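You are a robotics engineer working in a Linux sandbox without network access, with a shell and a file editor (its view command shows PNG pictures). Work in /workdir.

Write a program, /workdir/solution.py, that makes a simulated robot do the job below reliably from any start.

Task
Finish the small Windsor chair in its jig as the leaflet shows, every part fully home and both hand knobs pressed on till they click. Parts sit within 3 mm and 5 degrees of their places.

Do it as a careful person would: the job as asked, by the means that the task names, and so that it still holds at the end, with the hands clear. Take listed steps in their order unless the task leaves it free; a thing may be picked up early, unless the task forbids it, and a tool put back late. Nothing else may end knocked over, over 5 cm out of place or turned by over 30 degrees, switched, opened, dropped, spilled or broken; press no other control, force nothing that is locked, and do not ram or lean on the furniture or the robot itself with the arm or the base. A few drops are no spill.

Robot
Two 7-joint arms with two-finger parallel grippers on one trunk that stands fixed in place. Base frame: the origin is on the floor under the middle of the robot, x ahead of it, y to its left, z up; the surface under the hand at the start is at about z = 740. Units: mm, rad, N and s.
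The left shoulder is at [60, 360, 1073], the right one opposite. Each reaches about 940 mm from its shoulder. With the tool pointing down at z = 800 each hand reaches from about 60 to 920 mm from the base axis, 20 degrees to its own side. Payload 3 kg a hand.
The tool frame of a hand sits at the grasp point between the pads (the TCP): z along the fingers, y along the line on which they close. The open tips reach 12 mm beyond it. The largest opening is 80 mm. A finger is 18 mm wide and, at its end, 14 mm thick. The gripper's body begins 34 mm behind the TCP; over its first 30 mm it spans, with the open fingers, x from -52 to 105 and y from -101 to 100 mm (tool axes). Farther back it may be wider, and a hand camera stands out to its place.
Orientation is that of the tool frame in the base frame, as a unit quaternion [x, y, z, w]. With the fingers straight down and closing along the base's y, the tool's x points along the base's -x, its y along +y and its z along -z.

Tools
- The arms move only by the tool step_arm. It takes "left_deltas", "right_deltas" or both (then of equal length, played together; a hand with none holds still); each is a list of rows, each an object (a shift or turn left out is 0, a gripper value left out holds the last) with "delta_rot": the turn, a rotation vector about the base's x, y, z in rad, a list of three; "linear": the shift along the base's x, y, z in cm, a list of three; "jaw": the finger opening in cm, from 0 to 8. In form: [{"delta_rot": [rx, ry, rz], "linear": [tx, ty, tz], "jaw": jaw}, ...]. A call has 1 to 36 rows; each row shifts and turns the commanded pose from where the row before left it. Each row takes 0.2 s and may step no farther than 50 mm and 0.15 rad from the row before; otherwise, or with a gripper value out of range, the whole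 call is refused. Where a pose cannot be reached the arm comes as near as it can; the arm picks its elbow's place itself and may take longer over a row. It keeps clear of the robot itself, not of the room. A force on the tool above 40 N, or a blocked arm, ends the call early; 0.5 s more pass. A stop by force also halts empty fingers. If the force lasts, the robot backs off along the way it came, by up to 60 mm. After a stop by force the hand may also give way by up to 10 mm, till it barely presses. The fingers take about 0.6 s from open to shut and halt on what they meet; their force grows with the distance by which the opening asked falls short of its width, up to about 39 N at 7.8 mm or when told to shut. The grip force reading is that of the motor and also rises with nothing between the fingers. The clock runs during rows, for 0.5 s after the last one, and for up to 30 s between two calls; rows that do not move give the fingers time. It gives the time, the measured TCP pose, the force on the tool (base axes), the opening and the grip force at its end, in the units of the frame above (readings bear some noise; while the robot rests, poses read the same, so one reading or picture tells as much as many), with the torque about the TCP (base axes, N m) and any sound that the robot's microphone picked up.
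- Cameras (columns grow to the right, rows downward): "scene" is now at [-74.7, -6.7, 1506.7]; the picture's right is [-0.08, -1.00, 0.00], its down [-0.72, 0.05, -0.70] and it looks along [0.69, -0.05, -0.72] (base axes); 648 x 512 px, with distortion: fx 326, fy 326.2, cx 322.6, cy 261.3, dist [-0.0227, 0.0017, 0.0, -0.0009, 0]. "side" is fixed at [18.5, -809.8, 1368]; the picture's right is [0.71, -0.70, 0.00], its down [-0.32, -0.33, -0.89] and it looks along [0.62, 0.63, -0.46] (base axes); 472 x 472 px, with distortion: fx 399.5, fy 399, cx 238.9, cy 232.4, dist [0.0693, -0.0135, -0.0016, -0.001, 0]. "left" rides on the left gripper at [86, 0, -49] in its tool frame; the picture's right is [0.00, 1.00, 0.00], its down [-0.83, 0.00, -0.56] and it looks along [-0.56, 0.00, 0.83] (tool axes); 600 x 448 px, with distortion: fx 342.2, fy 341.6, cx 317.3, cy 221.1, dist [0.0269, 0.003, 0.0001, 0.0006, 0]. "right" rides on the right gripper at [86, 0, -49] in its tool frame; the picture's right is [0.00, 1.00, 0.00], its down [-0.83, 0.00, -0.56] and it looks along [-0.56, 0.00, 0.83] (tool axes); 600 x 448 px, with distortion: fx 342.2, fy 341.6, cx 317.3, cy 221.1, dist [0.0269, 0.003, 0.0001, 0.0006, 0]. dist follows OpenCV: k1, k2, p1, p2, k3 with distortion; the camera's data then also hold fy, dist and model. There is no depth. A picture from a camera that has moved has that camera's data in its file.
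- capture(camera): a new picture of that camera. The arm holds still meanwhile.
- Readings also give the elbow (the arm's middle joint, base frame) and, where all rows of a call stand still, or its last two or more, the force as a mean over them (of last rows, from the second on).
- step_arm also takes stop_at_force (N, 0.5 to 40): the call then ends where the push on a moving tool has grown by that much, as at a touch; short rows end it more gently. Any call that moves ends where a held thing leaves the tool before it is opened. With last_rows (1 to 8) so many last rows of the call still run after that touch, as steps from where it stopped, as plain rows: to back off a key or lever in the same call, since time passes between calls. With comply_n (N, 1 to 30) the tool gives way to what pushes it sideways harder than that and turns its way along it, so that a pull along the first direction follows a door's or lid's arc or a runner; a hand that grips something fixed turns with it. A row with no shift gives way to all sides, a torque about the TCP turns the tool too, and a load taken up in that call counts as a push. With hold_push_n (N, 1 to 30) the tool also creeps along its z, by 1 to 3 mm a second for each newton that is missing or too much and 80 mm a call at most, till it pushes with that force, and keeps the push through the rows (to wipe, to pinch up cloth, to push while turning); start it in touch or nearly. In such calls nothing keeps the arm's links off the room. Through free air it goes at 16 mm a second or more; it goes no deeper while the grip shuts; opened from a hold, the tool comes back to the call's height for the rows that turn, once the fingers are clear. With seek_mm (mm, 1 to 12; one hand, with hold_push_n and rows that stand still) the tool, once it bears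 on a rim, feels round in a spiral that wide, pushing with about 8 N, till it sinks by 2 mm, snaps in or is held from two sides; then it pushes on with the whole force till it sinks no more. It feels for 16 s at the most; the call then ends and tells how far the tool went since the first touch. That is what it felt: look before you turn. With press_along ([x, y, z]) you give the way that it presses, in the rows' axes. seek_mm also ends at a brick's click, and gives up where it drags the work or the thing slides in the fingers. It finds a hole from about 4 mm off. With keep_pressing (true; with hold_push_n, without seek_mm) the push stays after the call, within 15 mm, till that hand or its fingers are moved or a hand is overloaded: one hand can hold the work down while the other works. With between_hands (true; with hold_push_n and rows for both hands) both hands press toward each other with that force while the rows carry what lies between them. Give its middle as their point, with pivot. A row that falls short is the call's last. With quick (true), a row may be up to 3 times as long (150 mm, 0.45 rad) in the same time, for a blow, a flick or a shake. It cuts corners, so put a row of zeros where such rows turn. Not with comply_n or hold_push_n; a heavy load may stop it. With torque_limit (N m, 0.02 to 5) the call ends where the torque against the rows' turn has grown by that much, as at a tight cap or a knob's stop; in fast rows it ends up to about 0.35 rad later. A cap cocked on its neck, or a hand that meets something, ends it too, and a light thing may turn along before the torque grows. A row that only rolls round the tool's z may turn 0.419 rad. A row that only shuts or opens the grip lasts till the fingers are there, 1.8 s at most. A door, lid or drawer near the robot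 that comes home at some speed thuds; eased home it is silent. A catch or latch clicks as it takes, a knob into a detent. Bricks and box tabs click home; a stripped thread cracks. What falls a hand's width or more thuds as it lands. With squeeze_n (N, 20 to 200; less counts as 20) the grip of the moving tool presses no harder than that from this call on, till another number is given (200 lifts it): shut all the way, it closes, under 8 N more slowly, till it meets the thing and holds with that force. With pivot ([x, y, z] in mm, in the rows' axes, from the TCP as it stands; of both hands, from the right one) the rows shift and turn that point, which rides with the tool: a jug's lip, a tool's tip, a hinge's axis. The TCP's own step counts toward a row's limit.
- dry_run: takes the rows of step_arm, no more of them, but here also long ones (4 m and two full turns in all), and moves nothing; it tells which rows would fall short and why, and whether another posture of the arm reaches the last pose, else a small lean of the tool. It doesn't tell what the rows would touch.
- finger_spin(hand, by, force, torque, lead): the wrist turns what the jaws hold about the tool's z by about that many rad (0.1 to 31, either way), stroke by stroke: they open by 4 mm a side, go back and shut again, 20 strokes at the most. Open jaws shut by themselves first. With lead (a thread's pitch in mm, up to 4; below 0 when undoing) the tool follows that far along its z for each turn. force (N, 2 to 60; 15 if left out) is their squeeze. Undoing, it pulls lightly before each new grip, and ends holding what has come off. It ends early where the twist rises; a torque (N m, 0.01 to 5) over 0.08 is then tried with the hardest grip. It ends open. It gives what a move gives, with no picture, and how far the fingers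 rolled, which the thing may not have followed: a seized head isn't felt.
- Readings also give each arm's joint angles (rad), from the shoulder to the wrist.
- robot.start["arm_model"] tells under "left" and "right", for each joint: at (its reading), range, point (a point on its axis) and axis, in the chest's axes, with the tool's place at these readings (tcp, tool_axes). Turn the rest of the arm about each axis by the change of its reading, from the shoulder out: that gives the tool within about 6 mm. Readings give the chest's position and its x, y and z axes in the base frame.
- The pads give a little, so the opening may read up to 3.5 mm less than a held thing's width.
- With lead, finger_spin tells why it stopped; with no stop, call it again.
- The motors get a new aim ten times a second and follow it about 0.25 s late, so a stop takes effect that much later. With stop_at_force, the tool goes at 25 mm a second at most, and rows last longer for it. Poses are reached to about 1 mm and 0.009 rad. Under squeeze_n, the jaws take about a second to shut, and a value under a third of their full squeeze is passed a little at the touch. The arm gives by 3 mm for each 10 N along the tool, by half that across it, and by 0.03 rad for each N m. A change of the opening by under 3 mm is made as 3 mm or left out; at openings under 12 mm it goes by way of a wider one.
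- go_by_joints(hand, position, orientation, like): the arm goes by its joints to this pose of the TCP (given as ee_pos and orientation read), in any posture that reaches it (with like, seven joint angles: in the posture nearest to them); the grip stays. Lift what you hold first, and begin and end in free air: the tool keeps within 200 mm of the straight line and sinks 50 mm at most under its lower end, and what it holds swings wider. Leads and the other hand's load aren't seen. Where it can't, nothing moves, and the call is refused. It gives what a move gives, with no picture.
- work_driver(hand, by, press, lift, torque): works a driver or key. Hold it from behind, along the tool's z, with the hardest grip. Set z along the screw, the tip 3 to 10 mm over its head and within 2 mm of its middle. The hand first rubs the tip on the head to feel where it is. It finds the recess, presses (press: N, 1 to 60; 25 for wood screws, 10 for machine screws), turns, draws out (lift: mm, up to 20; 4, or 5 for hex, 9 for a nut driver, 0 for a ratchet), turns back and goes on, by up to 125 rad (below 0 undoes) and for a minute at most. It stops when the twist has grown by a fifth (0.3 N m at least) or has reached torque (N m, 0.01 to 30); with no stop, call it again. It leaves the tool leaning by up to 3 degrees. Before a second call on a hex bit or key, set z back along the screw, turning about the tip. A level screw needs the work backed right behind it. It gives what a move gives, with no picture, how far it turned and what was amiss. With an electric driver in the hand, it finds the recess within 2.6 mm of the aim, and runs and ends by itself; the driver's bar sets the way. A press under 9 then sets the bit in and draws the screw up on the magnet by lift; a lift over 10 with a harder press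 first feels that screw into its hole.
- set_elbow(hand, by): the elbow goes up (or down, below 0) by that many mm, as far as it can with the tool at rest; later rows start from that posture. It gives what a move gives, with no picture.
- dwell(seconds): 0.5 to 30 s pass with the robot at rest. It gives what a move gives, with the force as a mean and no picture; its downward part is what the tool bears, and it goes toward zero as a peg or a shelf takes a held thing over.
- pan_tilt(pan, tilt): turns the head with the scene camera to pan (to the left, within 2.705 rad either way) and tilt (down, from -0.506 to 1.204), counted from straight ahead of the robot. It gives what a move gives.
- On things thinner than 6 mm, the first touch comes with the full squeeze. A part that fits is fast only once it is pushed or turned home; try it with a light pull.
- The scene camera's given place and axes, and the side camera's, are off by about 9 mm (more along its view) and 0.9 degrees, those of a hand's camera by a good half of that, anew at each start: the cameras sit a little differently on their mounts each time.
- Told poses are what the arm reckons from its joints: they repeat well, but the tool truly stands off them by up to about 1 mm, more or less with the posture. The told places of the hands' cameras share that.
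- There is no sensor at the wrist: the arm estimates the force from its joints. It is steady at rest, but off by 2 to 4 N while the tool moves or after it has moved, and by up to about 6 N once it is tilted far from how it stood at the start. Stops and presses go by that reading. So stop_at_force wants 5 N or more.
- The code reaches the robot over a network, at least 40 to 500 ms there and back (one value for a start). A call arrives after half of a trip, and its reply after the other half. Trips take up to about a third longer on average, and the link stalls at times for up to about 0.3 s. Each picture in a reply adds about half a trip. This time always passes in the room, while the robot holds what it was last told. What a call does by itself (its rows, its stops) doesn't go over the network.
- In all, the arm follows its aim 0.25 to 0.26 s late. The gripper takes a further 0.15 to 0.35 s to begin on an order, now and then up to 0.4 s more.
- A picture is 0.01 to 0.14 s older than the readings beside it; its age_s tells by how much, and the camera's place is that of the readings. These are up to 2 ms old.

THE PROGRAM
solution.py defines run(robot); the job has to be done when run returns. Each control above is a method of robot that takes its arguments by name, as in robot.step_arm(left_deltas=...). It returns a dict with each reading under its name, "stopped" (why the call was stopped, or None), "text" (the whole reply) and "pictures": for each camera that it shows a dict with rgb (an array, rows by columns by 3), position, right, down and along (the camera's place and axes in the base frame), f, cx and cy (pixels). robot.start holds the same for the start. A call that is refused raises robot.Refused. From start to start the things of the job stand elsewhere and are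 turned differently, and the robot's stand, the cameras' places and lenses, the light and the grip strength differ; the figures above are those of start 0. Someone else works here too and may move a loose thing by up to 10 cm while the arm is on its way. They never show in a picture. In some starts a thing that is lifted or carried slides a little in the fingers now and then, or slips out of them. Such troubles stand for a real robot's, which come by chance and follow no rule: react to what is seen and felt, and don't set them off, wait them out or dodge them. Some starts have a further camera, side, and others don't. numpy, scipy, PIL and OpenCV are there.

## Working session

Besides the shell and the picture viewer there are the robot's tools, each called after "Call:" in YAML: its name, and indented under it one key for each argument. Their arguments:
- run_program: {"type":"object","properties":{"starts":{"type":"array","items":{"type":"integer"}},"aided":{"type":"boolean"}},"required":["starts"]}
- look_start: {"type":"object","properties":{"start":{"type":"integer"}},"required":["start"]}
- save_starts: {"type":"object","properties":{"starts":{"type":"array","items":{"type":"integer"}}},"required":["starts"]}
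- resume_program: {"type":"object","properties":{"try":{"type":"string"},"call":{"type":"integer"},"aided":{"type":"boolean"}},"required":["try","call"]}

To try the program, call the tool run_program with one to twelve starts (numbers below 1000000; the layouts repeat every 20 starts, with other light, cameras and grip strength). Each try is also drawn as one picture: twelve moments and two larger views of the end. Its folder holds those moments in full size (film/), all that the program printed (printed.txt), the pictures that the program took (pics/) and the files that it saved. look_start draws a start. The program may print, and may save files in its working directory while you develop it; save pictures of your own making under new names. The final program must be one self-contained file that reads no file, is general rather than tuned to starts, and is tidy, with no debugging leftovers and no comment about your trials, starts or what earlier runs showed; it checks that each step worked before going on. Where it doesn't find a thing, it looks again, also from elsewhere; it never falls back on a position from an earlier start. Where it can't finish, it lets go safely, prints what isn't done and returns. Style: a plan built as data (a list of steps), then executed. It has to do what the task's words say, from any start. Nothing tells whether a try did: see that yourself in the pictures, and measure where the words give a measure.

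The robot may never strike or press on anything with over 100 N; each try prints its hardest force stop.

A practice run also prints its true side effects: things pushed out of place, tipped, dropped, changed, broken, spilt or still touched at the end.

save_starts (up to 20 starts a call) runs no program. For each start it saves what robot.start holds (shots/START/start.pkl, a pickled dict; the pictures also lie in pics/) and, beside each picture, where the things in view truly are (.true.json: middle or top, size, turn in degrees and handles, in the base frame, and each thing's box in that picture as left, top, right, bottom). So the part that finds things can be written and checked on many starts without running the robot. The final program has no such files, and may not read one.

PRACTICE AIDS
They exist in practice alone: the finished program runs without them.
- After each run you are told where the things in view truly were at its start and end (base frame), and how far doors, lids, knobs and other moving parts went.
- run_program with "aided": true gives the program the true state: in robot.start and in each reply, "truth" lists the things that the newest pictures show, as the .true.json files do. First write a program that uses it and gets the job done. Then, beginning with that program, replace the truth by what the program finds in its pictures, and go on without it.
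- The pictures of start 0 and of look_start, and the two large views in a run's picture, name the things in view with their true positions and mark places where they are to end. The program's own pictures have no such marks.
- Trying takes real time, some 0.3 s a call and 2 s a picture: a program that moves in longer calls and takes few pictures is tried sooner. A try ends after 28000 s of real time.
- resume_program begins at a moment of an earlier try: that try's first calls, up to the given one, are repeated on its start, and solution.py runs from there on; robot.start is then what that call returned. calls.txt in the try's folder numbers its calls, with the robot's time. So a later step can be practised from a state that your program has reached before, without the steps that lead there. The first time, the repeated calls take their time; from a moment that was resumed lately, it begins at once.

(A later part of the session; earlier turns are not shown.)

View /workdir/runs/041_start321/film.png

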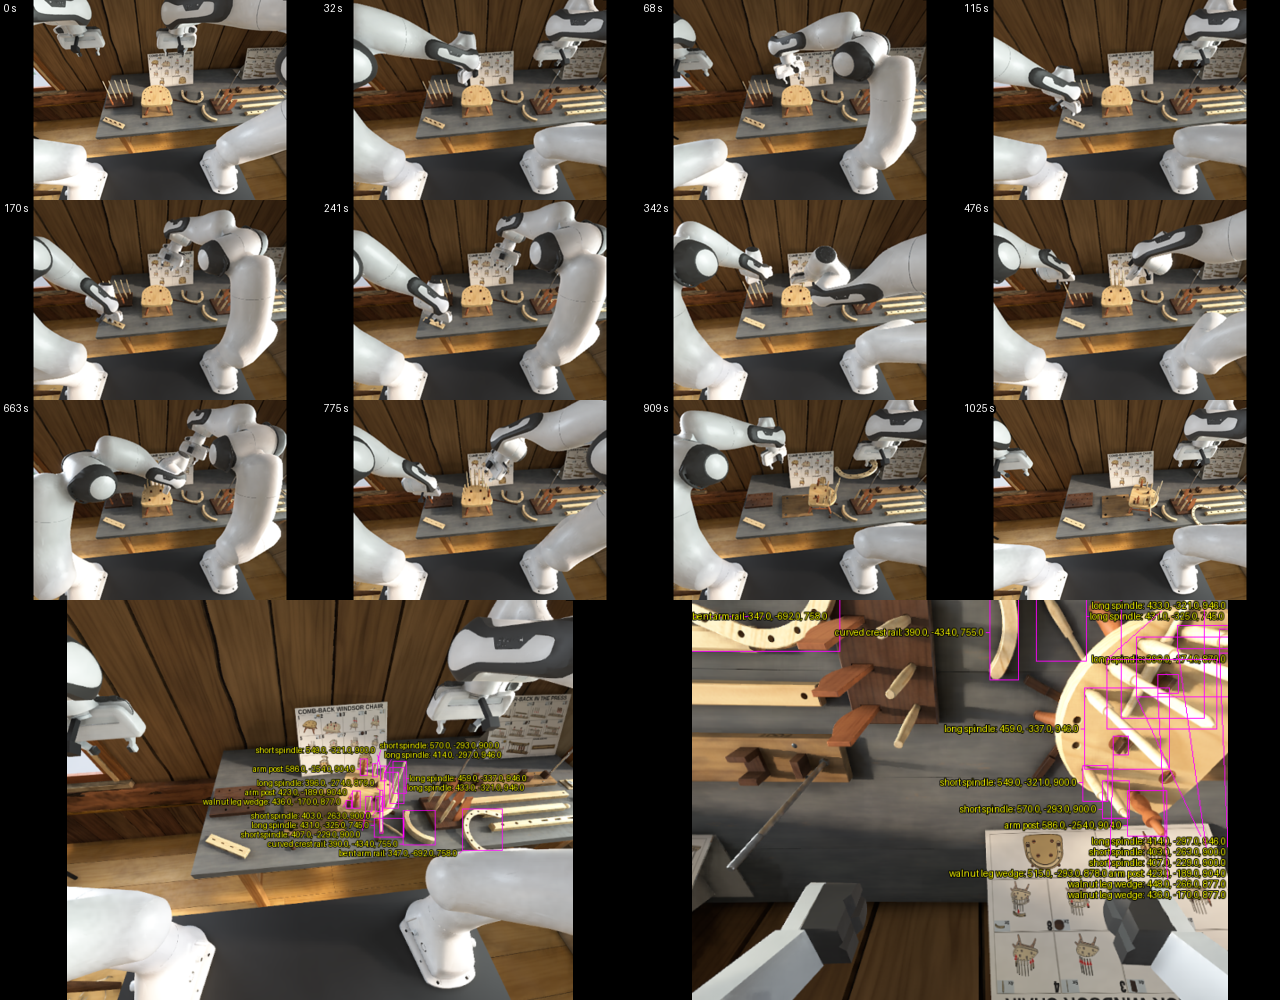

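```bash
cd /workdir; sed -n 535,580p runs/041_start321/calls.txt | cut -c1-200; cat src/h_job.py
```

```text
535 833.7 s step_arm
536 835.5 s step_arm
537 838.5 s dry_run
538 846.5 s step_arm
539 848.3 s step_arm
540 848.5 s capture
541 849.0 s capture
542 852.1 s step_arm
543 852.5 s dry_run
544 858.5 s step_arm
545 860.4 s step_arm
546 862.7 s step_arm
547 864.1 s step_arm
548 864.4 s capture
549 864.9 s capture
550 869.3 s step_arm
551 870.5 s step_arm
552 876.1 s step_arm
553 878.7 s step_arm
554 880.1 s step_arm
555 880.4 s capture
556 880.8 s capture
557 883.9 s step_arm
558 885.1 s step_arm
559 890.6 s step_arm
560 891.1 s dry_run
561 897.5 s step_arm
562 898.8 s go_by_joints
563 899.2 s dry_run
564 903.0 s step_arm
565 903.3 s capture
566 904.1 s dry_run
567 908.8 s step_arm
568 910.0 s step_arm
569 910.2 s capture
570 910.9 s dry_run
571 914.9 s step_arm
572 916.1 s step_arm
573 916.4 s capture
574 924.7 s dry_run
575 928.1 s step_arm
576 929.3 s set_elbow
577 930.6 s set_elbow
578 930.9 s dry_run
579 934.7 s step_arm
580 935.0 s capture


# ---------------------------------------------------------------- the job

TRIES = 14
FIRMEST = 28    # the hardest push, in N
GIVE = 0.35     # by how many mm the arm gives for each N
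MEETING = (500, 0, 1200)
DOWN = {"press_along": [0, 0, -1]}
# How far a part may have slid down between the fingers, in ranges that are tried one by one.
SLIDES = [(0, -1, 1), range(2, 7), range(7, 12), range(12, 18), range(18, 26), range(-2, -8, -1)]
# By how many degrees it may have tipped between them; the more so if it was picked up where it fell.
TIPS, WIDE_TIPS = either_way(0.7, 1.5, 2.5, 4, 6, 8), either_way(*np.arange(1, 30, 1.25))


@dataclass
class Step:
    name: str
    kind: Kind
    home: Pose


def steps(kind, places, height):
    return [Step(kind.name + f" {k + 1} of {len(places)}" * (len(places) > 1), kind, Pose(place + height * Z))
            for k, place in enumerate(places)]


PLAN = (steps(WEDGE, LEG_ENDS, -12) + steps(LONG, LONG_HOLES, -18) + steps(SHORT, SHORT_HOLES, -18)
        + steps(POST, POST_HOLES, -18) + steps(RAIL, [0 * Z], 56) + steps(KNOB, POST_HOLES, 68)
        + steps(CREST, [0 * Z], 145))


def in_fingers(kind, tool, expected, views, tips):
    """Where a held part is, given that it may have slid or tipped between the pads, and how well that shows."""
    frame = Pose(tool.p, about(Z, bearing(tool.R[:, 1]) - 90))
    inside = frame.inverse() * expected
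    freedom = (2, 1.5, 1.5, 0.02, 0.02, 1e-5 if kind.spins is ROUND else 0.03)
    deepest = expected(kind.shape.points)[:, 2].max() - tool.p[2] + 12
    starts = [likeliest(kind.shape, [
        (0.002 * ahead ** 2 + min(0.07, 0.008 * abs(tip)), frame * Pose((ahead, 0, -drop), about(Y, tip)) * inside)
        for drop, ahead, tip in product(drops, either_way(1, 2, 3, 4), tips)], views)
        for drops in SLIDES if drops[0] < deepest]
    found = [fit(shape, start, views, freedom, reach, frame) for start in starts + [expected]
             for shape, reach in ((kind.shape.plain, 4), (kind.shape.plain, 8), (kind.shape, 8))]
    return max(found, key=lambda f: f[1] - min(0.05, 0.01 * abs(f[0].p[2] - expected.p[2])))


class Joiner(Workshop):
    """Takes the parts one by one and sets them in."""

    backdrop = grasp = None

    # ------------------------------------------------------------ taking a part

    def planner(self, parts):
        return Planner({(hand, thing): Room(hand, self.standing(thing)) for hand in self.hands for thing in parts})

    def best_grasp(self, parts, home):
        """The best grasp on one of the parts: straight to the chair, or first to a handier spot on the bench."""
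        planner, first = self.planner(parts), parts[0]
        cost, grasp = planner.move(first.pose, False) if first.upturned else planner.move(home, True)
        if cost > AWKWARD and not (first.holder or first.upturned):
            relay = self.planner([first]).relay(first, self.free_spots(first), home)
            cost, grasp = min((cost, grasp), relay, key=lambda f: f[0])
        if grasp: grasp.cost = cost  #D
        return grasp

    def in_the_way(self, thing):
        """The fewest loose parts that must be moved for a hand to get at this one."""
        others = [t for t in self.things if t.kind and not (t.home or t.lost or t is thing)]
        options = []
        for hand in self.hands:
            emptied = Planner({(hand, thing): Room(hand, self.standing(thing, *others))})
            alone = {t: Planner({(hand, thing): Room(hand, [(t.shape, t.pose)])}) for t in others}
            for hold in thing.kind.rescues if thing.pose.lies else thing.kind.holds:
                if (cost := emptied.taking(hand, thing, hold, thing.pose)[0]) < np.inf:
                    parts = [t for t in others if alone[t].taking(hand, thing, hold, thing.pose)[0] == np.inf]
                    options += [(cost + hold.cost + 10 * len(parts), parts)] * bool(parts)
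        return min(options, key=lambda option: option[0], default=(0, []))[1]

    def clearing(self, thing, depth=2):
        """A grasp that sets aside a part which is in the way of this one."""
        parts = self.in_the_way(thing) if depth else []
        note("in the way", [(t.kind.name, t.pose.p) for t in parts])  #D
        for part in parts:
            home = next(step.home for step in PLAN if step.kind is part.kind)
            if grasp := self.planner([part]).relay(part, self.free_spots(part, thing), home)[1]:
                grasp.cost = 0.0  #D
                return grasp
        return next(filter(None, (self.clearing(part, depth - 1) for part in parts)), None)

    def plan(self, step):
        """The grasp for a step. A fallen part comes first; if it can't go to this place, it waits for a later one."""
        loose = self.loose(step.kind)
        for parts in [[thing] for thing in loose if thing.fallen] + [[thing for thing in loose if not thing.fallen]]:
            if parts and (grasp := self.best_grasp(parts, step.home)):
                return grasp
        for thing in loose:
            if grasp := self.clearing(thing):
                return grasp
        raise Hopeless(f"neither hand can take the {step.kind.name} to its place")

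    def choose(self, step):
        """Picks the part and the grasp for a step, once that part has been seen from close by."""
        for thing in self.loose(step.kind):
            if thing.lost:
                self.refind(thing)
            if thing.fallen and not thing.measured:
                self.measure(self.nearest_hand(thing), thing)
        while True:
            grasp = self.plan(step)
            self.make_way(grasp.hand)
            if grasp.thing.measured:
                return grasp
            self.measure(grasp.hand, grasp.thing)

    def measure(self, hand, thing):
        self.inspect(hand, [t for t in self.things if t.holder is thing.holder] if thing.holder else [thing])
        if not thing.measured:
            raise (Fallen if thing.missed_again() else Lost)(thing, MOVED)

    def still_there(self, grasp):
        """Looks at the part under the fingers; gives how far it is off its measured place, or None if it is gone."""
        view, thing = self.look(grasp.hand), grasp.thing
        seen, share = fit(thing.shape, thing.pose, self.bare([view], thing), (3, 3, 1, 0.003, 0.003, 0.01), 8)
        point = thing.pose.local(grasp.start(grasp.hold.tool.p))
        off = seen(point) - thing.pose(point)
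        note("before grip", share, off, view.tag)  #D
        if share > 0.45 and np.linalg.norm(np.cross(off, unit(seen(point) - view.pose.p))) < 4.5:
            return off
        return 0 * off if thing.missed_again() else None

    def come_down(self, grasp, tool):
        """Brings the open fingers down round the part and shuts them; tells what went wrong, if anything."""
        hand, thing, hold = grasp.hand, grasp.thing, grasp.hold
        over = tool.p + (grasp.start(thing.shape.points)[:, 2].max() - tool.p[2] + 18) * hold.way_up(grasp.start)
        if hand.feel(over - hand.pose.p, 0):
            return "can't be got at"
        hand.settle(over, within=0.6)
        in_free_air = hand.force[2]
        if hand.feel(tool.p - hand.pose.p, 60) and hand.pose.p[2] > tool.p[2] + 3:
            return "can't be got between the fingers"
        if (leaning := hand.force[2] - in_free_air) > 4:
            note("  leaning", leaning, hand.pose.p - tool.p)  #D
            hand.shift(leaning * GIVE * Z)
        if not (thing.holder or thing.fallen) and self.still_there(grasp) is None:
            return MOVED
        hand.shut()
        st(hand, "gripped")  #D
        if not hold.fits(hand.opening):
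            hand.grip(hold.span + 14)
            return "wasn't gripped"

    def take(self, grasp):
        hand, thing, hold = grasp.hand, grasp.thing, grasp.hold
        up, height = hold.way_up(grasp.start), rise(thing.kind, grasp.start, hold)
        above = (grasp.start * hold.tool).shifted(height * up)
        self.travel(hand, above, jaw=hold.span + 14)
        self.backdrop = self.look(self.other(hand)) if self.post_watcher(grasp) else None
        off = self.still_there(grasp)
        if off is None:
            raise Lost(thing)
        across = hand.pose.R[:, 1]
        grasp.start, thing.pose = (pose.shifted(across * (off @ across)) for pose in (grasp.start, thing.pose))
        tool = grasp.start * hold.tool
        self.clear_way(hand, tool)
        if mishap := self.come_down(grasp, tool):
            hand.shift((above.p[2] - hand.pose.p[2]) * up, 20)
            hand.failures += [tool] * thing.fallen
            raise Lost(thing, mishap) if thing.holder or mishap == MOVED else Fallen(thing, mishap)
        pose = hand.pose.inverse() * grasp.start
        hand.load = Load(thing, pose.shifted(-Y * pose(hold.tool.p)[1]), hand.opening)
        hand.clicked = False
        hand.shift((height if hold.slanted else 40) * up, 10)
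        st(hand, "lifted")  #D

    def clear_way(self, hand, goal):
        """Makes sure that the arm can go straight to a goal close by."""
        if not hand.reaches(goal):
            self.park(self.other(hand), insist=False)
            if not hand.reaches(goal):
                hand.failures.append(goal)
                raise Blocked(f"the {hand.side} hand can't reach down there")

    # ------------------------------------------------------------ watching it

    def post_watcher(self, grasp):
        """Puts the other hand where it sees the part, over its place, from the side; tells whether it got there."""
        hand, watcher, kind = grasp.hand, self.other(grasp.hand), grasp.thing.kind
        hover = grasp.goal.shifted((kind.stroke + kind.hover) * Z)
        tool = grasp.goal * grasp.hold.tool
        working = [shape for pose in (tool.shifted(height * Z) for height in np.linspace(0, kind.stroke + 70, 3))
                   for shape in [(hand_shape(45), pose)] + hand.posture_at(pose).balls]
        points = hover(kind.shape.points)
        targets = [points.mean(0) + share * np.ptp(points[:, 2]) * Z for share in (-0.45, -0.2, 0.1)]
        holding = hand_shape(round(grasp.hold.width)), hover * grasp.hold.tool
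        sight = Room(watcher, self.standing(grasp.thing) + [holding])
        facing = bearing(points.mean(0) - watcher.shoulder) - 45 * watcher.sign
        azimuth = min((hand.azimuth(tool) + aside for aside in (90, -90)), key=lambda a: abs(wrap(a - facing)))
        try:
            self.visit(watcher, (targets, azimuth, 22, 290, 0), sight, working, insist=False)
        except Blocked:
            return False
        return True

    def watcher_posted(self, hand):
        return self.backdrop and self.other(hand).pose.near(self.backdrop.hand, 1)

    def anchor(self, view, hidden_by):
        """Sets a view's camera right by the leg ends, where it shows them."""
        clear = view.behind(hidden_by, 4).behind([(t.shape, t.pose) for t in self.things if t.home])
        seat, share = fit(DISCS, Pose(), [clear], (1, 1, 0.01, 1e-5, 1e-5, 1e-5), 3, Pose(0 * Z, view.pose.R))
        note("  anchor", share, seat.p, view.tag)  #D
        if share > 0.6 and np.linalg.norm(seat.p) < 2.5:
            view.pose = seat.inverse() * view.pose

    def watch(self, hand, thing):
        """Pictures of a thing on or over the chair from both hands, and of what has changed for the watching one."""
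        views = [self.look(h) for h in (hand, self.other(hand))]
        for view in views:
            self.anchor(view, [(thing.shape, hand.pose * hand.load.pose if hand.load else thing.pose)])
        views = self.bare(views, thing)
        return views + [views[1].less(self.backdrop)] if self.watcher_posted(hand) else views

    def line_up(self, hand, hover):
        """Measures how the held part sits in the fingers and brings it exactly over its place."""
        thing = hand.load.thing
        for _ in range(4):
            views, expected = self.watch(hand, thing), hand.pose * hand.load.pose
            pose, share = in_fingers(thing.kind, hand.pose, expected, views, WIDE_TIPS if thing.fallen else TIPS)
            case("hand", thing, hand, expected, views, self.backdrop, pose)  #D
            note("in hand", share, ps(pose), "moved", expected.to(pose) * (1, 1, 1, 57, 57, 57), [round(support(thing.shape, pose, [v]), 2) for v in views])  #D
            if share < 0.45:
                raise Trouble(f"the {thing.kind.name} can't be made out in the fingers")
            hand.load.pose = hand.pose.inverse() * pose
            if thing.kind.spins is ROUND:
                hover = Pose(hover.p, swing(pose.R[:, 2], Z) @ pose.R)
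            off = pose.to(hover)
            if np.linalg.norm(off[3:]) > 0.008:
                hand.go(hover * hand.load.pose.inverse(), pace=15)
            hand.settle(hover.p, hand.load.pose.p)
            if np.linalg.norm(off[:2]) < 3 and abs(off[2]) < 5 and np.linalg.norm(off[3:]) < 0.04:
                return

    # ------------------------------------------------------------ setting it in

    def press_in(self, hand, goal, feel):
        """Lowers the held part into its place and pushes it home; tells whether it went in."""
        kind = hand.load.thing.kind

        def proud():
            return (hand.pose * hand.load.pose).p[2] - goal.p[2]

        def push(force, **options):
            rows = 6 if options else min(36, 6 + int(max(0, proud()) / 2.5))
            hand.play([{}] * rows, hold_push_n=force, **DOWN, **options)
            note("pushed", force, options, proud(), hand.force, hand.opening)  #D

        way = proud() + 2
        self.clear_way(hand, hand.pose.shifted(-way * Z))
        hand.shift(-way * Z, way / 25, stop_at_force=8)
        note("lowered", proud(), hand.force)  #D
        if proud() > kind.entered:
            push(10)
        if proud() > kind.entered and feel:
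            push(kind.push, seek_mm=4)
        if proud() > kind.entered and not hand.clicked:
            return False
        push(kind.push)
        if proud() > 2.5 and not hand.clicked:
            push(FIRMEST)
        return proud() > -4 or hand.clicked

    def let_go(self, grasp, pose, up=Z):
        hand, thing = grasp.hand, grasp.thing
        hand.load, thing.pose = None, pose
        hand.grip(grasp.hold.width + 9)
        hand.shift(rise(thing.kind, pose, grasp.hold) * up, 20)

    def put(self, grasp):
        hand, kind = grasp.hand, grasp.thing.kind
        hover = grasp.goal.shifted((kind.stroke + kind.hover) * Z)
        self.travel(hand, hover * hand.load.pose.inverse())
        for attempt, aside in enumerate([0] + either_way(1.2, 2.4)):
            if not self.watcher_posted(hand):
                self.post_watcher(grasp)
            self.line_up(hand, hover.shifted(aside * heading(hand.azimuth(hand.pose))))
            if self.press_in(hand, grasp.goal, attempt > 0 and kind in (LONG, SHORT, POST)):
                return
            hand.shift((hover.p[2] - (hand.pose * hand.load.pose).p[2]) * Z, 10)
        raise Trouble(f"the {kind.name} won't go in")

    def press_with_tips(self, grasp):
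        """Presses a knob down with the shut fingers."""
        hand = grasp.hand
        above, tip = hand.pose.p, np.array([9 * np.clip(-4 * hand.pose.R[2, 0], -1, 1), 0, 12])
        hand.shut()
        hand.settle(grasp.goal.p + 26 * Z, tip)
        hand.feel(-10 * Z)
        for force in (18, FIRMEST):
            if not hand.clicked:
                hand.play([{}] * 8, hold_push_n=force, **DOWN)
                note("poked", force, hand.pose(tip), hand.force)  #D
        hand.shift(above - hand.pose.p, 20)
        hand.grip(grasp.hold.width + 10)

    def press_in_grip(self, grasp, proud):
        """Grips a part that stands proud again and pushes it on."""
        hand = grasp.hand
        tool = (grasp.goal * grasp.hold.tool).shifted(proud * Z)
        hand.feel((tool.p[2] - hand.pose.p[2]) * Z, 60)
        hand.shut()
        hand.load = Load(grasp.thing, grasp.hold.tool.inverse(), hand.opening)
        hand.play([{}] * 24, hold_push_n=FIRMEST, **DOWN)
        self.let_go(grasp, grasp.goal)

    def see_home(self, grasp):
        """Checks in pictures that the part is home, and that a knob has clicked; presses it on if not."""
        hand, thing, kind = grasp.hand, grasp.thing, grasp.thing.kind
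        for _ in range(4):
            views = self.watch(hand, thing)
            guess = likeliest(kind.shape, [(0.02 * (h > 1), grasp.goal.shifted((x, y, h))) for h, x, y
                                           in product(range(kind.stroke), either_way(1), either_way(1))], views)
            pose, share = fit(kind.shape.plain, guess, views, (1.5, 1.5, 1.5, 0.01, 0.01, 0.01), 4)
            proud = pose.p[2] - grasp.goal.p[2]
            case("set", thing, hand, grasp.goal, views, self.backdrop, pose)  #D
            note("set", share, ps(pose), "off", pose.p - grasp.goal.p, [round(support(thing.shape, pose, [v]), 2) for v in views])  #D
            if share < 0.4:
                raise Fallen(thing, "isn't in its place")
            if hand.clicked if kind is KNOB else proud < 2:
                thing.home = True
                return
            if kind is KNOB:
                self.press_with_tips(grasp)
            else:
                self.press_in_grip(grasp, proud)
        raise Trouble(f"the {kind.name} won't go fully home")

    def set_in(self, grasp):
        """Puts the held part in its place and sees it home; one that slips right over its place may be in it, too."""
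        thing = grasp.thing
        try:
            self.put(grasp)
        except Fallen:
            if np.linalg.norm((thing.pose.p - grasp.goal.p)[:2]) > 6:
                raise
            note("dropped over its place")  #D
        thing.holder, thing.lost = None, False
        self.let_go(grasp, grasp.goal)
        self.see_home(grasp)

    # ------------------------------------------------------------ setting it aside

    def ease_level(self, hand, level_tool, lever):
        """Lays a rail flat that has swung down in the fingers, pivoting it on its low end."""
        sag = min(1, (hand.pose.p[2] - level_tool.p[2]) / np.linalg.norm(lever))
        way = lever * (1 - np.sqrt(1 - sag ** 2))
        note("ease", sag, lever, way)  #D
        hand.shift(15 * Z)
        hand.shift(way, 20)
        hand.feel(-20 * Z)
        for step in (-way / 36, 0 * way):
            hand.play([hand.row(np.r_[step, 0, 0, 0])] * 36, hold_push_n=8, **DOWN)
            st(hand, "eased")  #D

    def put_down(self, grasp, goal):
        """Sets the held part down by touch, on the bench or in its holder."""
        hand, thing = grasp.hand, grasp.thing
        tool, ahead = goal * hand.load.pose.inverse(), heading(hand.azimuth(goal * grasp.hold.tool))
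        lever = ahead * max((goal(thing.shape.points) - tool.p) @ ahead, key=abs) * (thing.kind in (RAIL, CREST))
        up = grasp.hold.way_up(goal) if goal is grasp.start else Z
        height = rise(thing.kind, goal, grasp.hold) + np.linalg.norm(lever)
        self.travel(hand, tool.shifted(height * up))
        hand.settle(tool.p + height * up)
        hand.feel(-(height + 2) * up)
        short = hand.pose.p[2] - tool.p[2]
        note("put down", short, hand.force)  #D
        if goal.lean > 45:
            thing.holder, thing.fallen = None, True
        if thing.holder and short > 6:
            hand.play([{}] * 6, hold_push_n=8, seek_mm=4, **DOWN)
        elif lever.any() and short > 12:
            self.ease_level(hand, tool, lever)
            thing.lost = thing.fallen = True
        self.let_go(grasp, goal, up)
        thing.measured = False

    def pass_over(self, grasp):
        """Passes an upturned part to the other hand, which thus has it the right way up; gives that hand's grasp."""
        giver, taker, thing = grasp.hand, self.other(grasp.hand), grasp.thing
        self.travel(giver, giver.base * Pose(MEETING, hand_axes(-90 * giver.sign, 85)))
        pose = giver.pose * giver.load.pose * Pose(30 * Z, about(X, 180))
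        planner, spots = self.planner([thing]), self.free_spots(thing)[:150]
        takings = [(hold.cost + effort(taker, [tool]) + 6 * max(0, tool.R[2, 2]) + 3 * tool.R[2, 0], hold)
                   for hold in thing.kind.holds for tool in [pose * hold.tool]
                   if np.linalg.norm(tool.p - giver.pose.p) > 33]
        options = [(taking + cost, (hold, spot)) for (taking, hold), (cost, spot) in product(takings, spots)]
        option = cheapest(options, lambda option: planner.placing(taker, thing, *option)[0])[1]
        if option is None:
            raise Blocked(f"the {taker.side} hand can't take the {thing.kind.name} over")
        hold, spot = option
        tool = pose * hold.tool
        note("pass", hold.tool.p, tool.p, tool.R, ps(spot))  #D
        self.travel(taker, tool * Pose(-60 * Z), jaw=hold.width + 20, insist=False)
        taker.feel(tool.p - taker.pose.p, 60)
        taker.shut()
        st(taker, "taken over")  #D
        if not hold.fits(taker.opening):
            taker.release(hold.width + 20)
            raise Trouble(f"the {taker.side} hand didn't get hold of the {thing.kind.name}")
        taker.load, thing.upturned = Load(thing, taker.pose.inverse() * pose, taker.opening), False
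        self.grasp = Grasp(taker, thing, hold, spot, spot, False)
        giver.release(hold.width + 20)
        self.make_way(taker)
        return self.grasp

    # ------------------------------------------------------------ the steps

    def attempt(self, step):
        """Brings a part home, or at least to where it is better taken; tells whether it is home."""
        grasp = self.grasp = self.choose(step)
        tool = grasp.hold.tool  #D
        note("==", step.name, grasp.hand.side, "cost", grasp.cost, "tilt", round(angle_between(tool.R[:, 2], -Z)), tool.p, "az",  #D
             round(grasp.hand.azimuth(grasp.start * tool)), round(grasp.hand.azimuth(grasp.goal * tool)), "" if grasp.final else "RELAY " + ps(grasp.goal))  #D
        self.take(grasp)
        if grasp.final:
            self.set_in(grasp)
        else:
            if grasp.thing.upturned:
                grasp = self.pass_over(grasp)
            self.put_down(grasp, grasp.goal)
        return grasp.final

    def put_back(self):
        """Returns what a hand still holds to where it came from."""
        if self.grasp and self.grasp.hand.load:
            self.put_down(self.grasp, self.grasp.start)

    def do(self, step):
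        """Carries out one step, beginning it anew when something goes wrong."""
        for hand in self.hands:
            hand.failures.clear()
        for _ in range(TRIES):
            try:
                self.put_back()
                if self.attempt(step):
                    return
            except Trouble as trouble:
                print(f"{step.name}: {trouble}")
                note("RETRY", step.name, trouble)  #D
                save_state(self, "retry")  #D
        raise Hopeless(f"{step.name} failed {TRIES} times")

    def let_down(self):
        """Lowers what is still held till it rests on something, and lets go."""
        for hand in self.hands:
            if hand.load:
                hand.feel((BENCH - hand.pose.p[2]) * Z, np.inf)
                hand.release(hand.load.width + 14)

    def withdraw(self):
        """Puts down what is still held and takes both hands clear."""
        parking = [partial(self.park, hand) for hand in sorted(self.hands, key=lambda hand: hand is not self.worker)]
        for action in [self.put_back, self.let_down] + parking:
            try:
                action()
            except Trouble as trouble:
                print(f"While withdrawing: {trouble}")
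```

```bash
cd /workdir; ls runs/041_start321/film runs/041_start321/pics | tr '\n' ' ' | cut -c1-3000; ls runs/041_start321 | grep -E "p5[3-9]|state"| tr '\n' ' '; cat runs/041_start321/printed.txt | tail -20
```

```text
runs/041_start321/film: 00_0s.png 01_32s.png 02_68s.png 03_115s.png 04_170s.png 05_241s.png 06_342s.png 07_476s.png 08_663s.png 09_775s.png 10_909s.png 11_1025s.png  runs/041_start321/pics: 000_left.json 000_left.png 000_right.json 000_right.png 000_scene.json 000_scene.png 000_side.json 000_side.png 003_scene.json 003_scene.png 006_left.json 006_left.png 010_left.json 010_left.png 013_left.json 013_left.png 017_left.json 017_left.png 020_left.json 020_left.png 024_left.json 024_left.png 028_left.json 028_left.png 031_left.json 031_left.png 035_left.json 035_left.png 039_left.json 039_left.png 042_left.json 042_left.png 046_left.json 046_left.png 049_left.json 049_left.png 055_right.json 055_right.png 059_right.json 059_right.png 062_right.json 062_right.png 066_right.json 066_right.png 069_right.json 069_right.png 073_right.json 073_right.png 076_right.json 076_right.png 080_right.json 080_right.png 083_right.json 083_right.png 087_right.json 087_right.png 091_right.json 091_right.png 094_right.json 094_right.png 098_right.json 098_right.png 104_left.json 104_left.png 108_left.json 108_left.png 114_right.json 114_right.png 115_left.json 115_left.png 126_left.json 126_left.png 127_right.json 127_right.png 137_left.json 137_left.png 138_right.json 138_right.png 144_right.json 144_right.png 145_left.json 145_left.png 155_left.json 155_left.png 156_right.json 156_right.png 167_left.json 167_left.png 168_right.json 168_right.png 174_right.json 174_right.png 175_left.json 175_left.png 186_left.json 186_left.png 187_right.json 187_right.png 199_left.json 199_left.png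 200_right.json 200_right.png 206_right.json 206_right.png 207_left.json 207_left.png 217_left.json 217_left.png 218_right.json 218_right.png 229_left.json 229_left.png 230_right.json 230_right.png 233_left.json 233_left.png 236_left.json 236_left.png 242_right.json 242_right.png 243_left.json 243_left.png 253_left.json 253_left.png 254_right.json 254_right.png 262_left.json 262_left.png 263_right.json 263_right.png 270_right.json 270_right.png 271_left.json 271_left.png 283_left.json 283_left.png 284_right.json 284_right.png 288_left.json 288_left.png 289_right.json 289_right.png 299_left.json 299_left.png 300_right.json 300_right.png 308_right.json 308_right.png 309_left.json 309_left.png 319_left.json 319_left.png 320_right.json 320_right.png 329_left.json 329_left.png 330_right.json 330_right.png 336_right.json 336_right.png 337_left.json 337_left.png 345_left.json 345_left.png 346_right.json 346_right.png 356_left.json 356_left.png 357_right.json 357_right.png 362_right.json 362_right.png 363_left.json 363_left.png 372_left.json 372_left.png 373_right.json 373_right.png 382_left.json 382_left.png 384_right.json 384_right.png 391_right.json 391_right.png 392_left.json 392_left.png 404_left.json 404_left.png 405_right.json 405_right.png 415_left.json 415_left.png 416_right.json 416_right.png 427_right.json 427_right.png 428_left.json 428_left.png 437_left.json 437_left.png 438_right.json
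p534.pkl p540.pkl p541.pkl p548.pkl p549.pkl p555.pkl p556.pkl p565.pkl p569.pkl p573.pkl p580.pkl p583.pkl p586.pkl p589.pkl p594.pkl p597.pkl state085.pkl state117.pkl state143.pkl state172.pkl state199.pkl state229.pkl state264.pkl state292.pkl state317.pkl state342.pkl state373.pkl state404.pkl state431.pkl state459.pkl state486.pkl state513.pkl state559.pkl state637.pkl arm rail: the arm rail slipped out of the fingers
TROUBLE arm rail the arm rail isn't to be seen anywhere
```

```bash
cd /workdir; cat src/d_arm.py; grep -n "RAIL" src/b_kit.py
```

```text
# ---------------------------------------------------------------- hands

CAMERA = Pose((86, 0, -49), np.array([[0, 1, 0], [-0.8264, 0, -0.5631], [-0.5631, 0, 0.8264]]).T)
BODY = np.array([[(-21, 21), (-102, 102), (-66, -34)], [(-32, 32), (-104, 104), (-112, -66)],
                 [(-53, -20), (-17, 17), (-82, -42)], [(76, 109), (-15, 15), (-82, -47)],
                 [(20, 80), (-8, 8), (-97, -62)], [(-45, 45), (-26, 26), (-295, -105)],
                 [(-36, 36), (-36, 36), (-295, -105)], [(-26, 26), (-45, 45), (-295, -105)],
                 [(-28, 28), (0, 92), (-148, -108)]], float)
UPPER_ARM, FOREARM, WRIST_OFFSET, HAND_LENGTH, ELBOW_KINK = 326.6, 392.8, 88.0, 207.0, 0.2116
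# Balls round the forearm, as (back from the wrist, toward its flat side, radius).
FOREARM_BALLS = np.array([(0, 0, 60), (0, 75, 56), (95, 75, 50), (180, 45, 56), (265, 10, 64), (370, 0, 85)], float)


@cache
def ball(radius):
    return Shape([lathe(list(radius * heading(np.arange(-60.0, 61, 30))[:, 1::-1]), sides=10)], spacing=25)


def hand_boxes(opening):
    """The hand as blocks in its tool frame: two finger tips, two finger roots, then the body."""
    w = opening / 2
    tips = [[(-9, 9), y, (-12, 12)] for y in [(w, w + 14), (-w - 14, -w)]]
    roots = [[(-10, 10), y, (-34, -12)] for y in [(w + 6, w + 26), (-w - 26, -w - 6)]]
    return np.concatenate([tips, roots, BODY])


@cache
def hand_shape(opening):
    return Shape([box(*b) for b in hand_boxes(opening)], spacing=14)


def aimed(target, azimuth, elevation, distance, aside=0.0, ahead=0.0):
    """The tool pose from which the hand's camera looks down at a target."""
    R = hand_axes(azimuth, 55.7 - elevation)
    eye = np.asarray(target, float) - R @ CAMERA.R @ (aside, ahead, distance)
    return Pose(eye - R @ CAMERA.p, R)


MOVED = "isn't where it was"


class Hopeless(Exception):
    """The job can't be finished."""


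class Trouble(Exception):
    """Something didn't go as planned; it is worth another try."""


class Blocked(Trouble):
    """A hand can't get to where it should."""


class Bumped(Trouble):
    """A hand has met something on its way."""


class Lost(Trouble):
    """A part isn't where it was thought to be."""

    def __init__(self, thing, how=MOVED):
        super().__init__(f"the {thing.kind.name} {how}")
        thing.lost, thing.measured = True, False


class Fallen(Lost):
    """A part is lost and may lie any way up."""

    def __init__(self, thing, how):
        super().__init__(thing, how)
        thing.fallen = True


@dataclass
class Load:
    """What a hand holds: the thing, its pose in the tool's frame and its width between the fingers."""
    thing: object
    pose: Pose
    width: float


@dataclass
class Posture:
    """How an arm stands: its wrist and elbow, the direction of its forearm and that of the forearm's flat side."""
    wrist: np.ndarray
    elbow: np.ndarray
    forearm: np.ndarray
    flat: np.ndarray

    @property
    def centres(self):
        return self.wrist + FOREARM_BALLS[:, :2] @ np.array([-self.forearm, self.flat])

    @property
    def balls(self):
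        return [(ball(radius), Pose(centre)) for centre, radius in zip(self.centres, FOREARM_BALLS[:, 2])]


class Hand:
    """One arm with its gripper and camera. All poses are in the seat's frame, in which the robot stands at base."""

    def __init__(self, robot, side, readings):
        self.robot, self.side, self.readings = robot, side, readings
        self.sign = 1 if side == "left" else -1
        self.base, self.mount, self.seat_hues = Pose(), Pose(), None
        self.rest = Pose((450, 450 * self.sign, 1150), hand_axes(0))
        self.rest_angles = None  #R         self.rest_angles = self.reading("joint angles")
        self.load = None
        self.failures = []
        self.clicked = False

    def reading(self, name):
        return np.array(self.readings[f"{self.side}_{name}"], float)

    @property
    def model(self):
        return self.readings["arm_model"][self.side]

    @property
    def pose(self):
        return self.base * Pose(self.reading("ee_pos"), Rotation.from_quat(self.reading("orientation")).as_matrix())

    @property
    def opening(self):
        return float(self.reading("opening"))

    @property
    def force(self):
        return self.base.R @ self.reading("contact_force")

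    @property
    def shoulder(self):
        return self.base((60, 360 * self.sign, 1073))

    @property
    def shape(self):
        return hand_shape(round(self.opening))

    @property
    def bulk(self):
        """The hand, its forearm and its load, as (shape, pose) pairs."""
        carried = [(self.load.thing.shape, self.pose * self.load.pose)] if self.load else []
        return [(self.shape, self.pose)] + self.posture.balls + carried

    def azimuth(self, pose):
        """The hand's heading, counted so that the wrist's end stops don't lie between any two of them."""
        middle = bearing(pose.p - self.shoulder) - 45 * self.sign
        return middle + wrap(bearing(pose.R[:, 1]) - 90 - middle)

    def links(self, angles):
        """For each link, from the shoulder out: how it stands at these joint angles, relative to the arm's model."""
        links, model = [self.base * Pose(self.readings["chest position"])], self.model
        for point, axis, angle in zip(model["point"], model["axis"], angles - model["at"]):
            R = turn(angle * np.array(axis))
            links.append(links[-1] * Pose(point - R @ point, R))
        return links[1:]

    @property
    def posture(self):
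        """How the arm stands now, from its joint readings."""
        links, points, axes = self.links(self.reading("joint angles")), self.model["point"], self.model["axis"]
        forearm, flat = (-self.sign * links[k].R @ axes[k] for k in (4, 5))
        return Posture(links[5](points[5]), links[3](points[3]), forearm, flat)

    def posture_at(self, pose):
        """How the arm would stand in this pose with its elbow up."""
        z, shoulder = pose.R[:, 2], self.shoulder
        flange = pose.p - HAND_LENGTH * z
        out = unit((flange - shoulder) * (1, 1, 0))
        across = unit(out - z * (out @ z))
        for _ in range(4):
            line = flange - WRIST_OFFSET * across - shoulder
            length = min(max(np.linalg.norm(line), 150), UPPER_ARM + FOREARM - 0.5)
            ahead = line / np.linalg.norm(line)
            down = unit(ahead * ahead[2] - Z)
            bend = np.arccos((length ** 2 + FOREARM ** 2 - UPPER_ARM ** 2) / (2 * length * FOREARM))
            forearm = np.cos(bend + ELBOW_KINK) * ahead + np.sin(bend + ELBOW_KINK) * down
            across = unit(forearm - z * (forearm @ z) + 0.3 * across)
        wrist = flange - WRIST_OFFSET * across
        elbow = wrist - FOREARM * (np.cos(bend) * ahead + np.sin(bend) * down)
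        return Posture(wrist, elbow, forearm, self.sign * np.cross(z, across))

    def strain(self, pose):
        """How near the arm is to its limits in this pose: 0 is at ease, over 1 out of reach."""
        posture = self.posture_at(pose)
        line = posture.wrist - self.shoulder
        length, twist = np.linalg.norm(line), self.sign * (self.azimuth(pose) - bearing(pose.p - self.shoulder))
        sideways = unit((-line[1], line[0], 0))
        raised, rolled_over = np.cross(pose.R[:, 2], posture.forearm) @ sideways, self.sign * posture.flat @ sideways
        straight = 1 - angle_between(pose.R[:, 2], posture.forearm) / 25
        return max(0, (length - 650) / 55, (350 - length) / 80, (330 - self.base.local(pose.p)[0]) / 110,
                   (twist - 75) / 32, (-165 - twist) / 32,
                   (raised + 0.1) / 0.6, 0.98 * rolled_over, straight * (1 + rolled_over))

    def failures_near(self, pose):
        """How often the hand has lately failed in a pose much like this one."""
        return sum(pose.near(other, 80) for other in self.failures)

    def between(self, here, there, pace=45.0):
        """Evenly spaced poses that lead from here to there."""
        a, b = self.azimuth(here), self.azimuth(there)
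        first = about(Z, -a) @ here.R
        rest = Rotation.from_matrix(about(Z, -b) @ there.R @ first.T).as_rotvec()
        angle = np.hypot(np.radians(b - a), np.linalg.norm(rest)) + min(np.radians(abs(b - a)), abs(rest[2]))
        n = int(max(np.linalg.norm(there.p - here.p) / pace, angle / (0.003 * min(pace, 45)))) + 1
        return [Pose(here.p + s * (there.p - here.p), about(Z, a + s * (b - a)) @ turn(s * rest) @ first)
                for s in np.arange(1, n + 1) / n]

    def through(self, poses, pace=45.0):
        path = [self.pose]
        for there in poses:
            if not path[-1].near(there, 0.05):
                path += self.between(path[-1], there, pace)
        return path

    def row(self, step):
        return {"linear": list(step[:3] @ self.base.R / 10), "delta_rot": list(step[3:] @ self.base.R)}

    def call(self, control, **arguments):
        try:
            reply = getattr(self.robot, control)(**arguments)
        except self.robot.Refused as refusal:
            raise Trouble(f"the robot refused {control}: {refusal}") from refusal
        self.readings.update(reply)
        self.clicked |= any(sound in str(reply.get("heard")) for sound in ("snap", "click"))
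        counted(self, control, reply)  #D
        return reply

    def play(self, rows, **options):
        for first in range(0, len(rows), 36):
            reply = self.call("step_arm", **{f"{self.side}_deltas": rows[first:first + 36]}, **options)
            if self.load and self.opening < 0.4 * self.load.width:
                thing = self.load.thing
                thing.pose, self.load = self.pose * self.load.pose, None
                raise Fallen(thing, "slipped out of the fingers")
            if reply["stopped"]:
                break
        return reply

    def reaches(self, *poses):
        """Asks the robot whether the hand can go through these poses."""
        path = self.through(poses)
        path = path[:-1:len(path) // 35 + 1] + path[-1:]
        rows = [self.row(a.to(b)) for a, b in zip(path, path[1:])]
        if not rows:
            return True
        reply = self.call("dry_run", **{f"{self.side}_deltas": rows})
        short(self, path, reply)  #D
        return "fall short" not in reply["text"]

    def go(self, *poses, pace=45.0, jaw=None):
        """Moves through the poses at pace mm a row and makes sure that the hand has arrived."""
        path = self.through(poses, pace)
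        if len(path) == 1 and jaw is None:
            return
        rows = [self.row(a.to(b)) for a, b in zip(path, path[1:])] + [self.row(np.zeros(6))]
        if jaw is not None:
            rows[0]["jaw"] = jaw / 10
        reply = self.play(rows)
        off = self.pose.to(path[-1])
        if reply["stopped"]:
            raise Bumped(f"the {self.side} hand was {reply['stopped']}")
        if np.linalg.norm(off[:3]) > 8 or np.linalg.norm(off[3:]) > 0.08:
            raise Blocked(f"the {self.side} hand didn't arrive")

    def follow(self, way, jaw=None):
        """Goes along a way, putting the elbow right before and after its last stretch."""
        pace = 35 if self.load else 45
        self.go(*way[:-1], pace=pace, jaw=jaw)
        self.raise_elbow()
        if not way[-1].near(way[-2], 0.05):
            self.go(way[-1], pace=pace)
            self.raise_elbow()

    def raise_elbow(self):
        """Brings the elbow back up if it has swung aside."""
        for _ in range(2):
            posture = self.posture
            aside = (posture.elbow - self.shoulder) @ unit(np.cross(Z, posture.wrist - self.shoulder))
            if abs(aside) > 45:
                self.call("set_elbow", hand=self.side, by=300)
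                note("  elbow", self.side, aside, self.reading("joint angles"), self.posture.wrist - self.posture_at(self.pose).wrist)  #D

    @property
    def winding(self):
        """How far the upper arm or the forearm has turned about itself."""
        joints = np.abs(self.reading("joint angles"))
        return max(joints[2], joints[4] - 0.9)

    def climb(self, height):
        """Goes straight up; a wrist that is bent backward is eased by turning the fingers toward the forearm's line."""
        for _ in range(int((height - self.pose.p[2]) / 25)):
            ease = np.cross(self.pose.R[:, 2], self.posture.forearm) * (self.reading("joint angles")[5] < -0.3)
            self.play([self.row(np.r_[25 * Z, 0.25 * ease])])
            note("  climb", self.pose.p, self.reading("joint angles"))  #D

    def swing_to(self, pose, like):
        """Goes to a pose by the joints, in a posture like the given one; gives None if the robot finds no way."""
        told = self.base.inverse() * pose
        with suppress(Trouble):
            return self.call("go_by_joints", hand=self.side, position=list(told.p), like=list(like),
                             orientation=list(Rotation.from_matrix(told.R).as_quat()))

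    def unwind(self):
        """Straightens the arm by going to rest by the joints, in stages if need be; this needs free air."""
        rest, tool = self.base * self.rest, Pose(self.model["tcp"], np.transpose(self.model["tool_axes"]))
        if not self.swing_to(rest, self.rest_angles):
            for angles in np.linspace(self.reading("joint angles"), self.rest_angles, 5)[1:-1]:
                stage = self.links(angles)[-1] * tool
                if stage.p[2] > rest.p[2] - 50:
                    self.swing_to(stage, angles)
                note("  stage", stage.p, self.pose.p, self.reading("joint angles"))  #D
            if not self.swing_to(rest, self.rest_angles):
                self.go(rest)
        note("  unwound", self.side, self.reading("joint angles"))  #D

    def straight(self, by, pace):
        n = int(np.linalg.norm(by) / pace) + 1
        return [self.row(np.r_[by, 0, 0, 0] / n)] * n

    def shift(self, by, pace=45.0, **options):
        """Shifts the hand without turning it."""
        return self.play(self.straight(by, pace), **options)

    def feel(self, by, slowly=25.0):
        """Shifts the hand till it meets something, slowly over the last mm; tells whether it did."""
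        last = unit(by) * min(slowly, np.linalg.norm(by))
        return bool(self.play(self.straight(by - last, 45) + self.straight(last, 2), stop_at_force=8)["stopped"])

    def settle(self, target, point=(0, 0, 0), within=0.35):
        """Shifts the hand till a point that rides with it is at the target."""
        for _ in range(3):
            off = target - self.pose(point)
            if np.linalg.norm(off * (1, 1, 0.4)) < within:
                break
            self.shift(off)

    def grip(self, opening, **options):
        return self.play([{"jaw": opening / 10}], **options)

    def shut(self):
        """Shuts the fingers; a stop by force leaves them slack, so they are then shut once more."""
        if self.grip(0)["stopped"]:
            self.grip(0)

    def release(self, opening):
        """Opens the fingers and draws them back."""
        self.load = None
        self.grip(opening)
        self.shift(-60 * self.pose.R[:, 2], 15)

    def look(self):
        view = View(self.call("capture", camera=self.side)["pictures"][self.side], self.base, self.mount)
        view.hand, view.seat_hues = self.pose, self.seat_hues
        return view.behind([(Shape(self.shape.solids[:4]), self.pose)], 5)
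212:RAIL = Kind("arm rail", Shape([bow(90, 46, [(0, 9.5), (1, 10.5), (11, 10.5), (12, 9.5)])]),
```

```bash
cd /workdir/runs/041_start321/pics; ls | awk -F_ '$1>=520' | grep png | tr '\n' ' '; python - <<'E'
from PIL import Image
import glob
fs=[f for f in sorted(glob.glob('*.png')) if 538<=int(f[:3])<=566]
print(fs)
ims=[Image.open(f).convert('RGB').resize((600,448)) for f in fs]
W=Image.new('RGB',(1800,448*((len(ims)+2)//3)))
for i,im in enumerate(ims): W.paste(im,(600*(i%3),448*(i//3)))
W.save('/workdir/v.png')
E
```

```text
526_left.png 527_right.png 534_left.png 535_right.png 540_right.png 541_left.png 551_left.png 552_right.png 562_left.png 563_right.png 568_right.png 571_right.png 577_left.png 578_right.png 585_right.png 591_right.png 592_left.png 600_right.png 601_left.png 607_right.png 608_left.png 617_left.png 622_left.png 626_left.png 633_left.png 636_left.png 639_left.png 642_left.png 647_right.png 650_right.png 654_right.png 657_right.png 662_left.png 665_left.png 668_left.png 671_left.png 678_right.png 682_right.png 687_right.png 690_right.png ['540_right.png', '541_left.png', '551_left.png', '552_right.png', '562_left.png', '563_right.png']
```

```bash
cd /workdir/runs/041_start321/pics; python - <<'E'
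from PIL import Image
import glob
fs=[f for f in sorted(glob.glob('*.png')) if 585<=int(f[:3])<=622]
print(fs)
ims=[Image.open(f).convert('RGB').resize((600,448)) for f in fs]
W=Image.new('RGB',(1800,448*((len(ims)+2)//3)))
for i,im in enumerate(ims): W.paste(im,(600*(i%3),448*(i//3)))
W.save('/workdir/v.png')
E
cd /workdir; sed -n 150,260p src/b_kit.py
```

```text
['585_right.png', '591_right.png', '592_left.png', '600_right.png', '601_left.png', '607_right.png', '608_left.png', '617_left.png', '622_left.png']
    name: str
    shape: Shape
    holds: list
    spins: tuple            # turns about its z that leave it the same
    stroke: int             # how far it travels from first meeting the chair till it is home
    push: float             # the force that takes it there
    wood: Wood
    hover: float = 26.0     # how high over the chair it is lined up
    stands: bool = False    # whether it can be set down upright on the bench
    side: float = None      # where along its z it is gripped, if it can rest on its side
    odd_rests: tuple = (np.eye(3),)     # how else it may be turned after a fall

    def __post_init__(self):
        shape = self.shape
        self.guises = [replace(shape, tint=tint) for tint in self.wood.tints]
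        self.rests = [shape.lying] * bool(self.side) + [shape.resting(R) for R in self.odd_rests]
        for rest, (tilt, cost) in product(self.rests, [(-45, 3), (-35, 3.5)]):
            if rest.lies:
                self.holds.append(side_hold(shape, rest, self.side, 0, tilt, cost + 6 * self.stands))
            elif rest.lean > 90:
                self.holds.append(side_hold(shape, shape.lying, shape.length - self.side, 180, tilt, cost))

    @cached_property
    def rescues(self):
        """Holds for getting a part that lies on its side out into the open."""
        length = self.shape.length
        if length < 40:
            turns = (product(range(0, 360, 15), [0]) if self.spins is ROUND else
                     [*product((0, 180), either_way(15, 30, 45)), *product((90, 270), either_way(15))])
            ways = [(length / 2, azimuth, ahead, skew, (abs(wrap(2 * azimuth)) + 2 * abs(skew)) / 90 + ahead / 5)
                    for azimuth, skew in turns for ahead in (0, 8)]
        else:
            places = np.linspace(10, length - 8, 1 + round(length / 30))
            ways = [(along, azimuth, 0, skew, (skew / 25) ** 2 + abs(along - length / 2) / 80)
                    for azimuth, along, skew in product((0, 180), places, either_way(15, 30, 45, 60))]
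        return [side_hold(self.shape, rest, along, azimuth, tilt, 1 + cost + (tilt / 45) ** 2 + slanted, ahead,
                          skew=skew, slanted=slanted)
                for rest in self.rests if rest.lies for along, azimuth, ahead, skew, cost in ways
                for tilt, slanted in RESCUE_TILTS if tilt > -30 or not skew]

    @property
    def entered(self):
        """A part that stands less proud than this is surely in its hole."""
        return self.stroke - 6


ROUND, LEANS, BOTH_WAYS = tuple(range(0, 360, 10)), (-15, 0, 10, 20, 30, 40, 50, 60), (-30, -15, 0, 15, 30)
RESCUE_TILTS = [(tilt, False) for tilt in (-45, -25, -12, 0, 12, 25)] + [(15, True), (25, True)]
SPINDLE_BODY = [(0, 3.1), (1.2, 3.95), (18, 3.95), (38, 6.1), (52, 5.9), (74, 5.2), (74, 3.55)]
POST_BODY = [(0, 4), (1.2, 4.9), (20, 4.9), (20, 6), (22.5, 7.9), (26.5, 6.4), (33, 9), (42.5, 9.1), (59, 6),
             (66, 8.7), (74, 8.7), (74, 4.4), (92, 4.4), (95, 2.6)]

WEDGE = Kind("wedge", Shape([slab([(0, 0.9, 7), (29, 2.5, 7)])], DARK),
             holds(29 * Z, 14, (0,)) + holds(30 * Z, 14, (-20, -10, 10, 20), cost=0.3)
             + holds(31 * Z, 14, (-30, 30), cost=0.6),
             (0, 180), 12, 15, WALNUT_WOOD, hover=14, side=26, odd_rests=(about(X, 90) @ about(Y, 90),))
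LONG = Kind("long spindle", Shape([lathe(SPINDLE_BODY + [(172, 3.55), (178, 1.2)])]),
            holds(158 * Z, 7.2, LEANS), ROUND, 18, 15, PALE_WOOD, side=158)
SHORT = Kind("short spindle", Shape([lathe(SPINDLE_BODY + [(80, 3.5), (85.5, 1.2)])]),
             holds(62 * Z, 12, LEANS), ROUND, 18, 15, PALE_WOOD, side=62)
POST = Kind("arm post", Shape([lathe(POST_BODY)], CHERRY),
            holds(68 * Z, 17.2, LEANS), ROUND, 18, 15, CHERRY_WOOD, side=71)
RAIL = Kind("arm rail", Shape([bow(90, 46, [(0, 9.5), (1, 10.5), (11, 10.5), (12, 9.5)])]),
            [hold for height, cost in [(7, 0), (11, 0.3), (14.5, 0.8)] for side in (-1, 1)
             for hold in holds((0, 88 * side, height), 21, BOTH_WAYS, (0, 180), cost + 0.2)
             + bow_holds(75 * side, height, 21, BOTH_WAYS, cost)]
            + [hold for height in (7, 13.5) for angle in either_way(25, 50)
               for hold in bow_holds(angle, height, 21, (0,), 0.5 + abs(angle) / 100)],
            (0,), 103, 15, PALE_WOOD, stands=True)
KNOB = Kind("hand knob", Shape([lathe([(0, 9.1), (2, 10.5), (10.8, 10.5), (12.5, 9.55), (15, 8), (16.9, 4)])], WALNUT),
            holds(14 * Z, 21, (0,)) + holds(15.5 * Z, 21, (-15, 15), cost=1)
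            + holds((-3, 0, 16), 21, (21, 26), cost=1.5) + holds((-4, 0, 17), 21, (30,), cost=2.5)
            + holds((-4, 0, 16), 21, (26,), cost=3.5, slanted=True),
            ROUND, 9, 18, WALNUT_WOOD, hover=16, stands=True, side=16.5, odd_rests=(np.eye(3), about(X, 180)))
CREST = Kind("crest rail", Shape([bow(53.8, 0, [(0, 8), (1, 9), (28.5, 9), (30, 7.5)])]),
             [hold for angle in either_way(12, 24, 36)
              for hold in bow_holds(angle, 18, 18, BOTH_WAYS, (angle / 15) ** 2)],
             (0,), 15, 18, PALE_WOOD, stands=True)

IN_RACK = ([(LONG, level(55, y, 6)) for y in (-90, -45, 0, 45, 90)]
           + [(SHORT, level(0, y, 6)) for y in (-67.5, -22.5, 22.5, 67.5)]
           + [(POST, level(-55, y, 6)) for y in (-45, 45)])
IN_BLOCK = [(WEDGE, level(0, y, 5)) for y in (-60, -20, 20, 60)]
```

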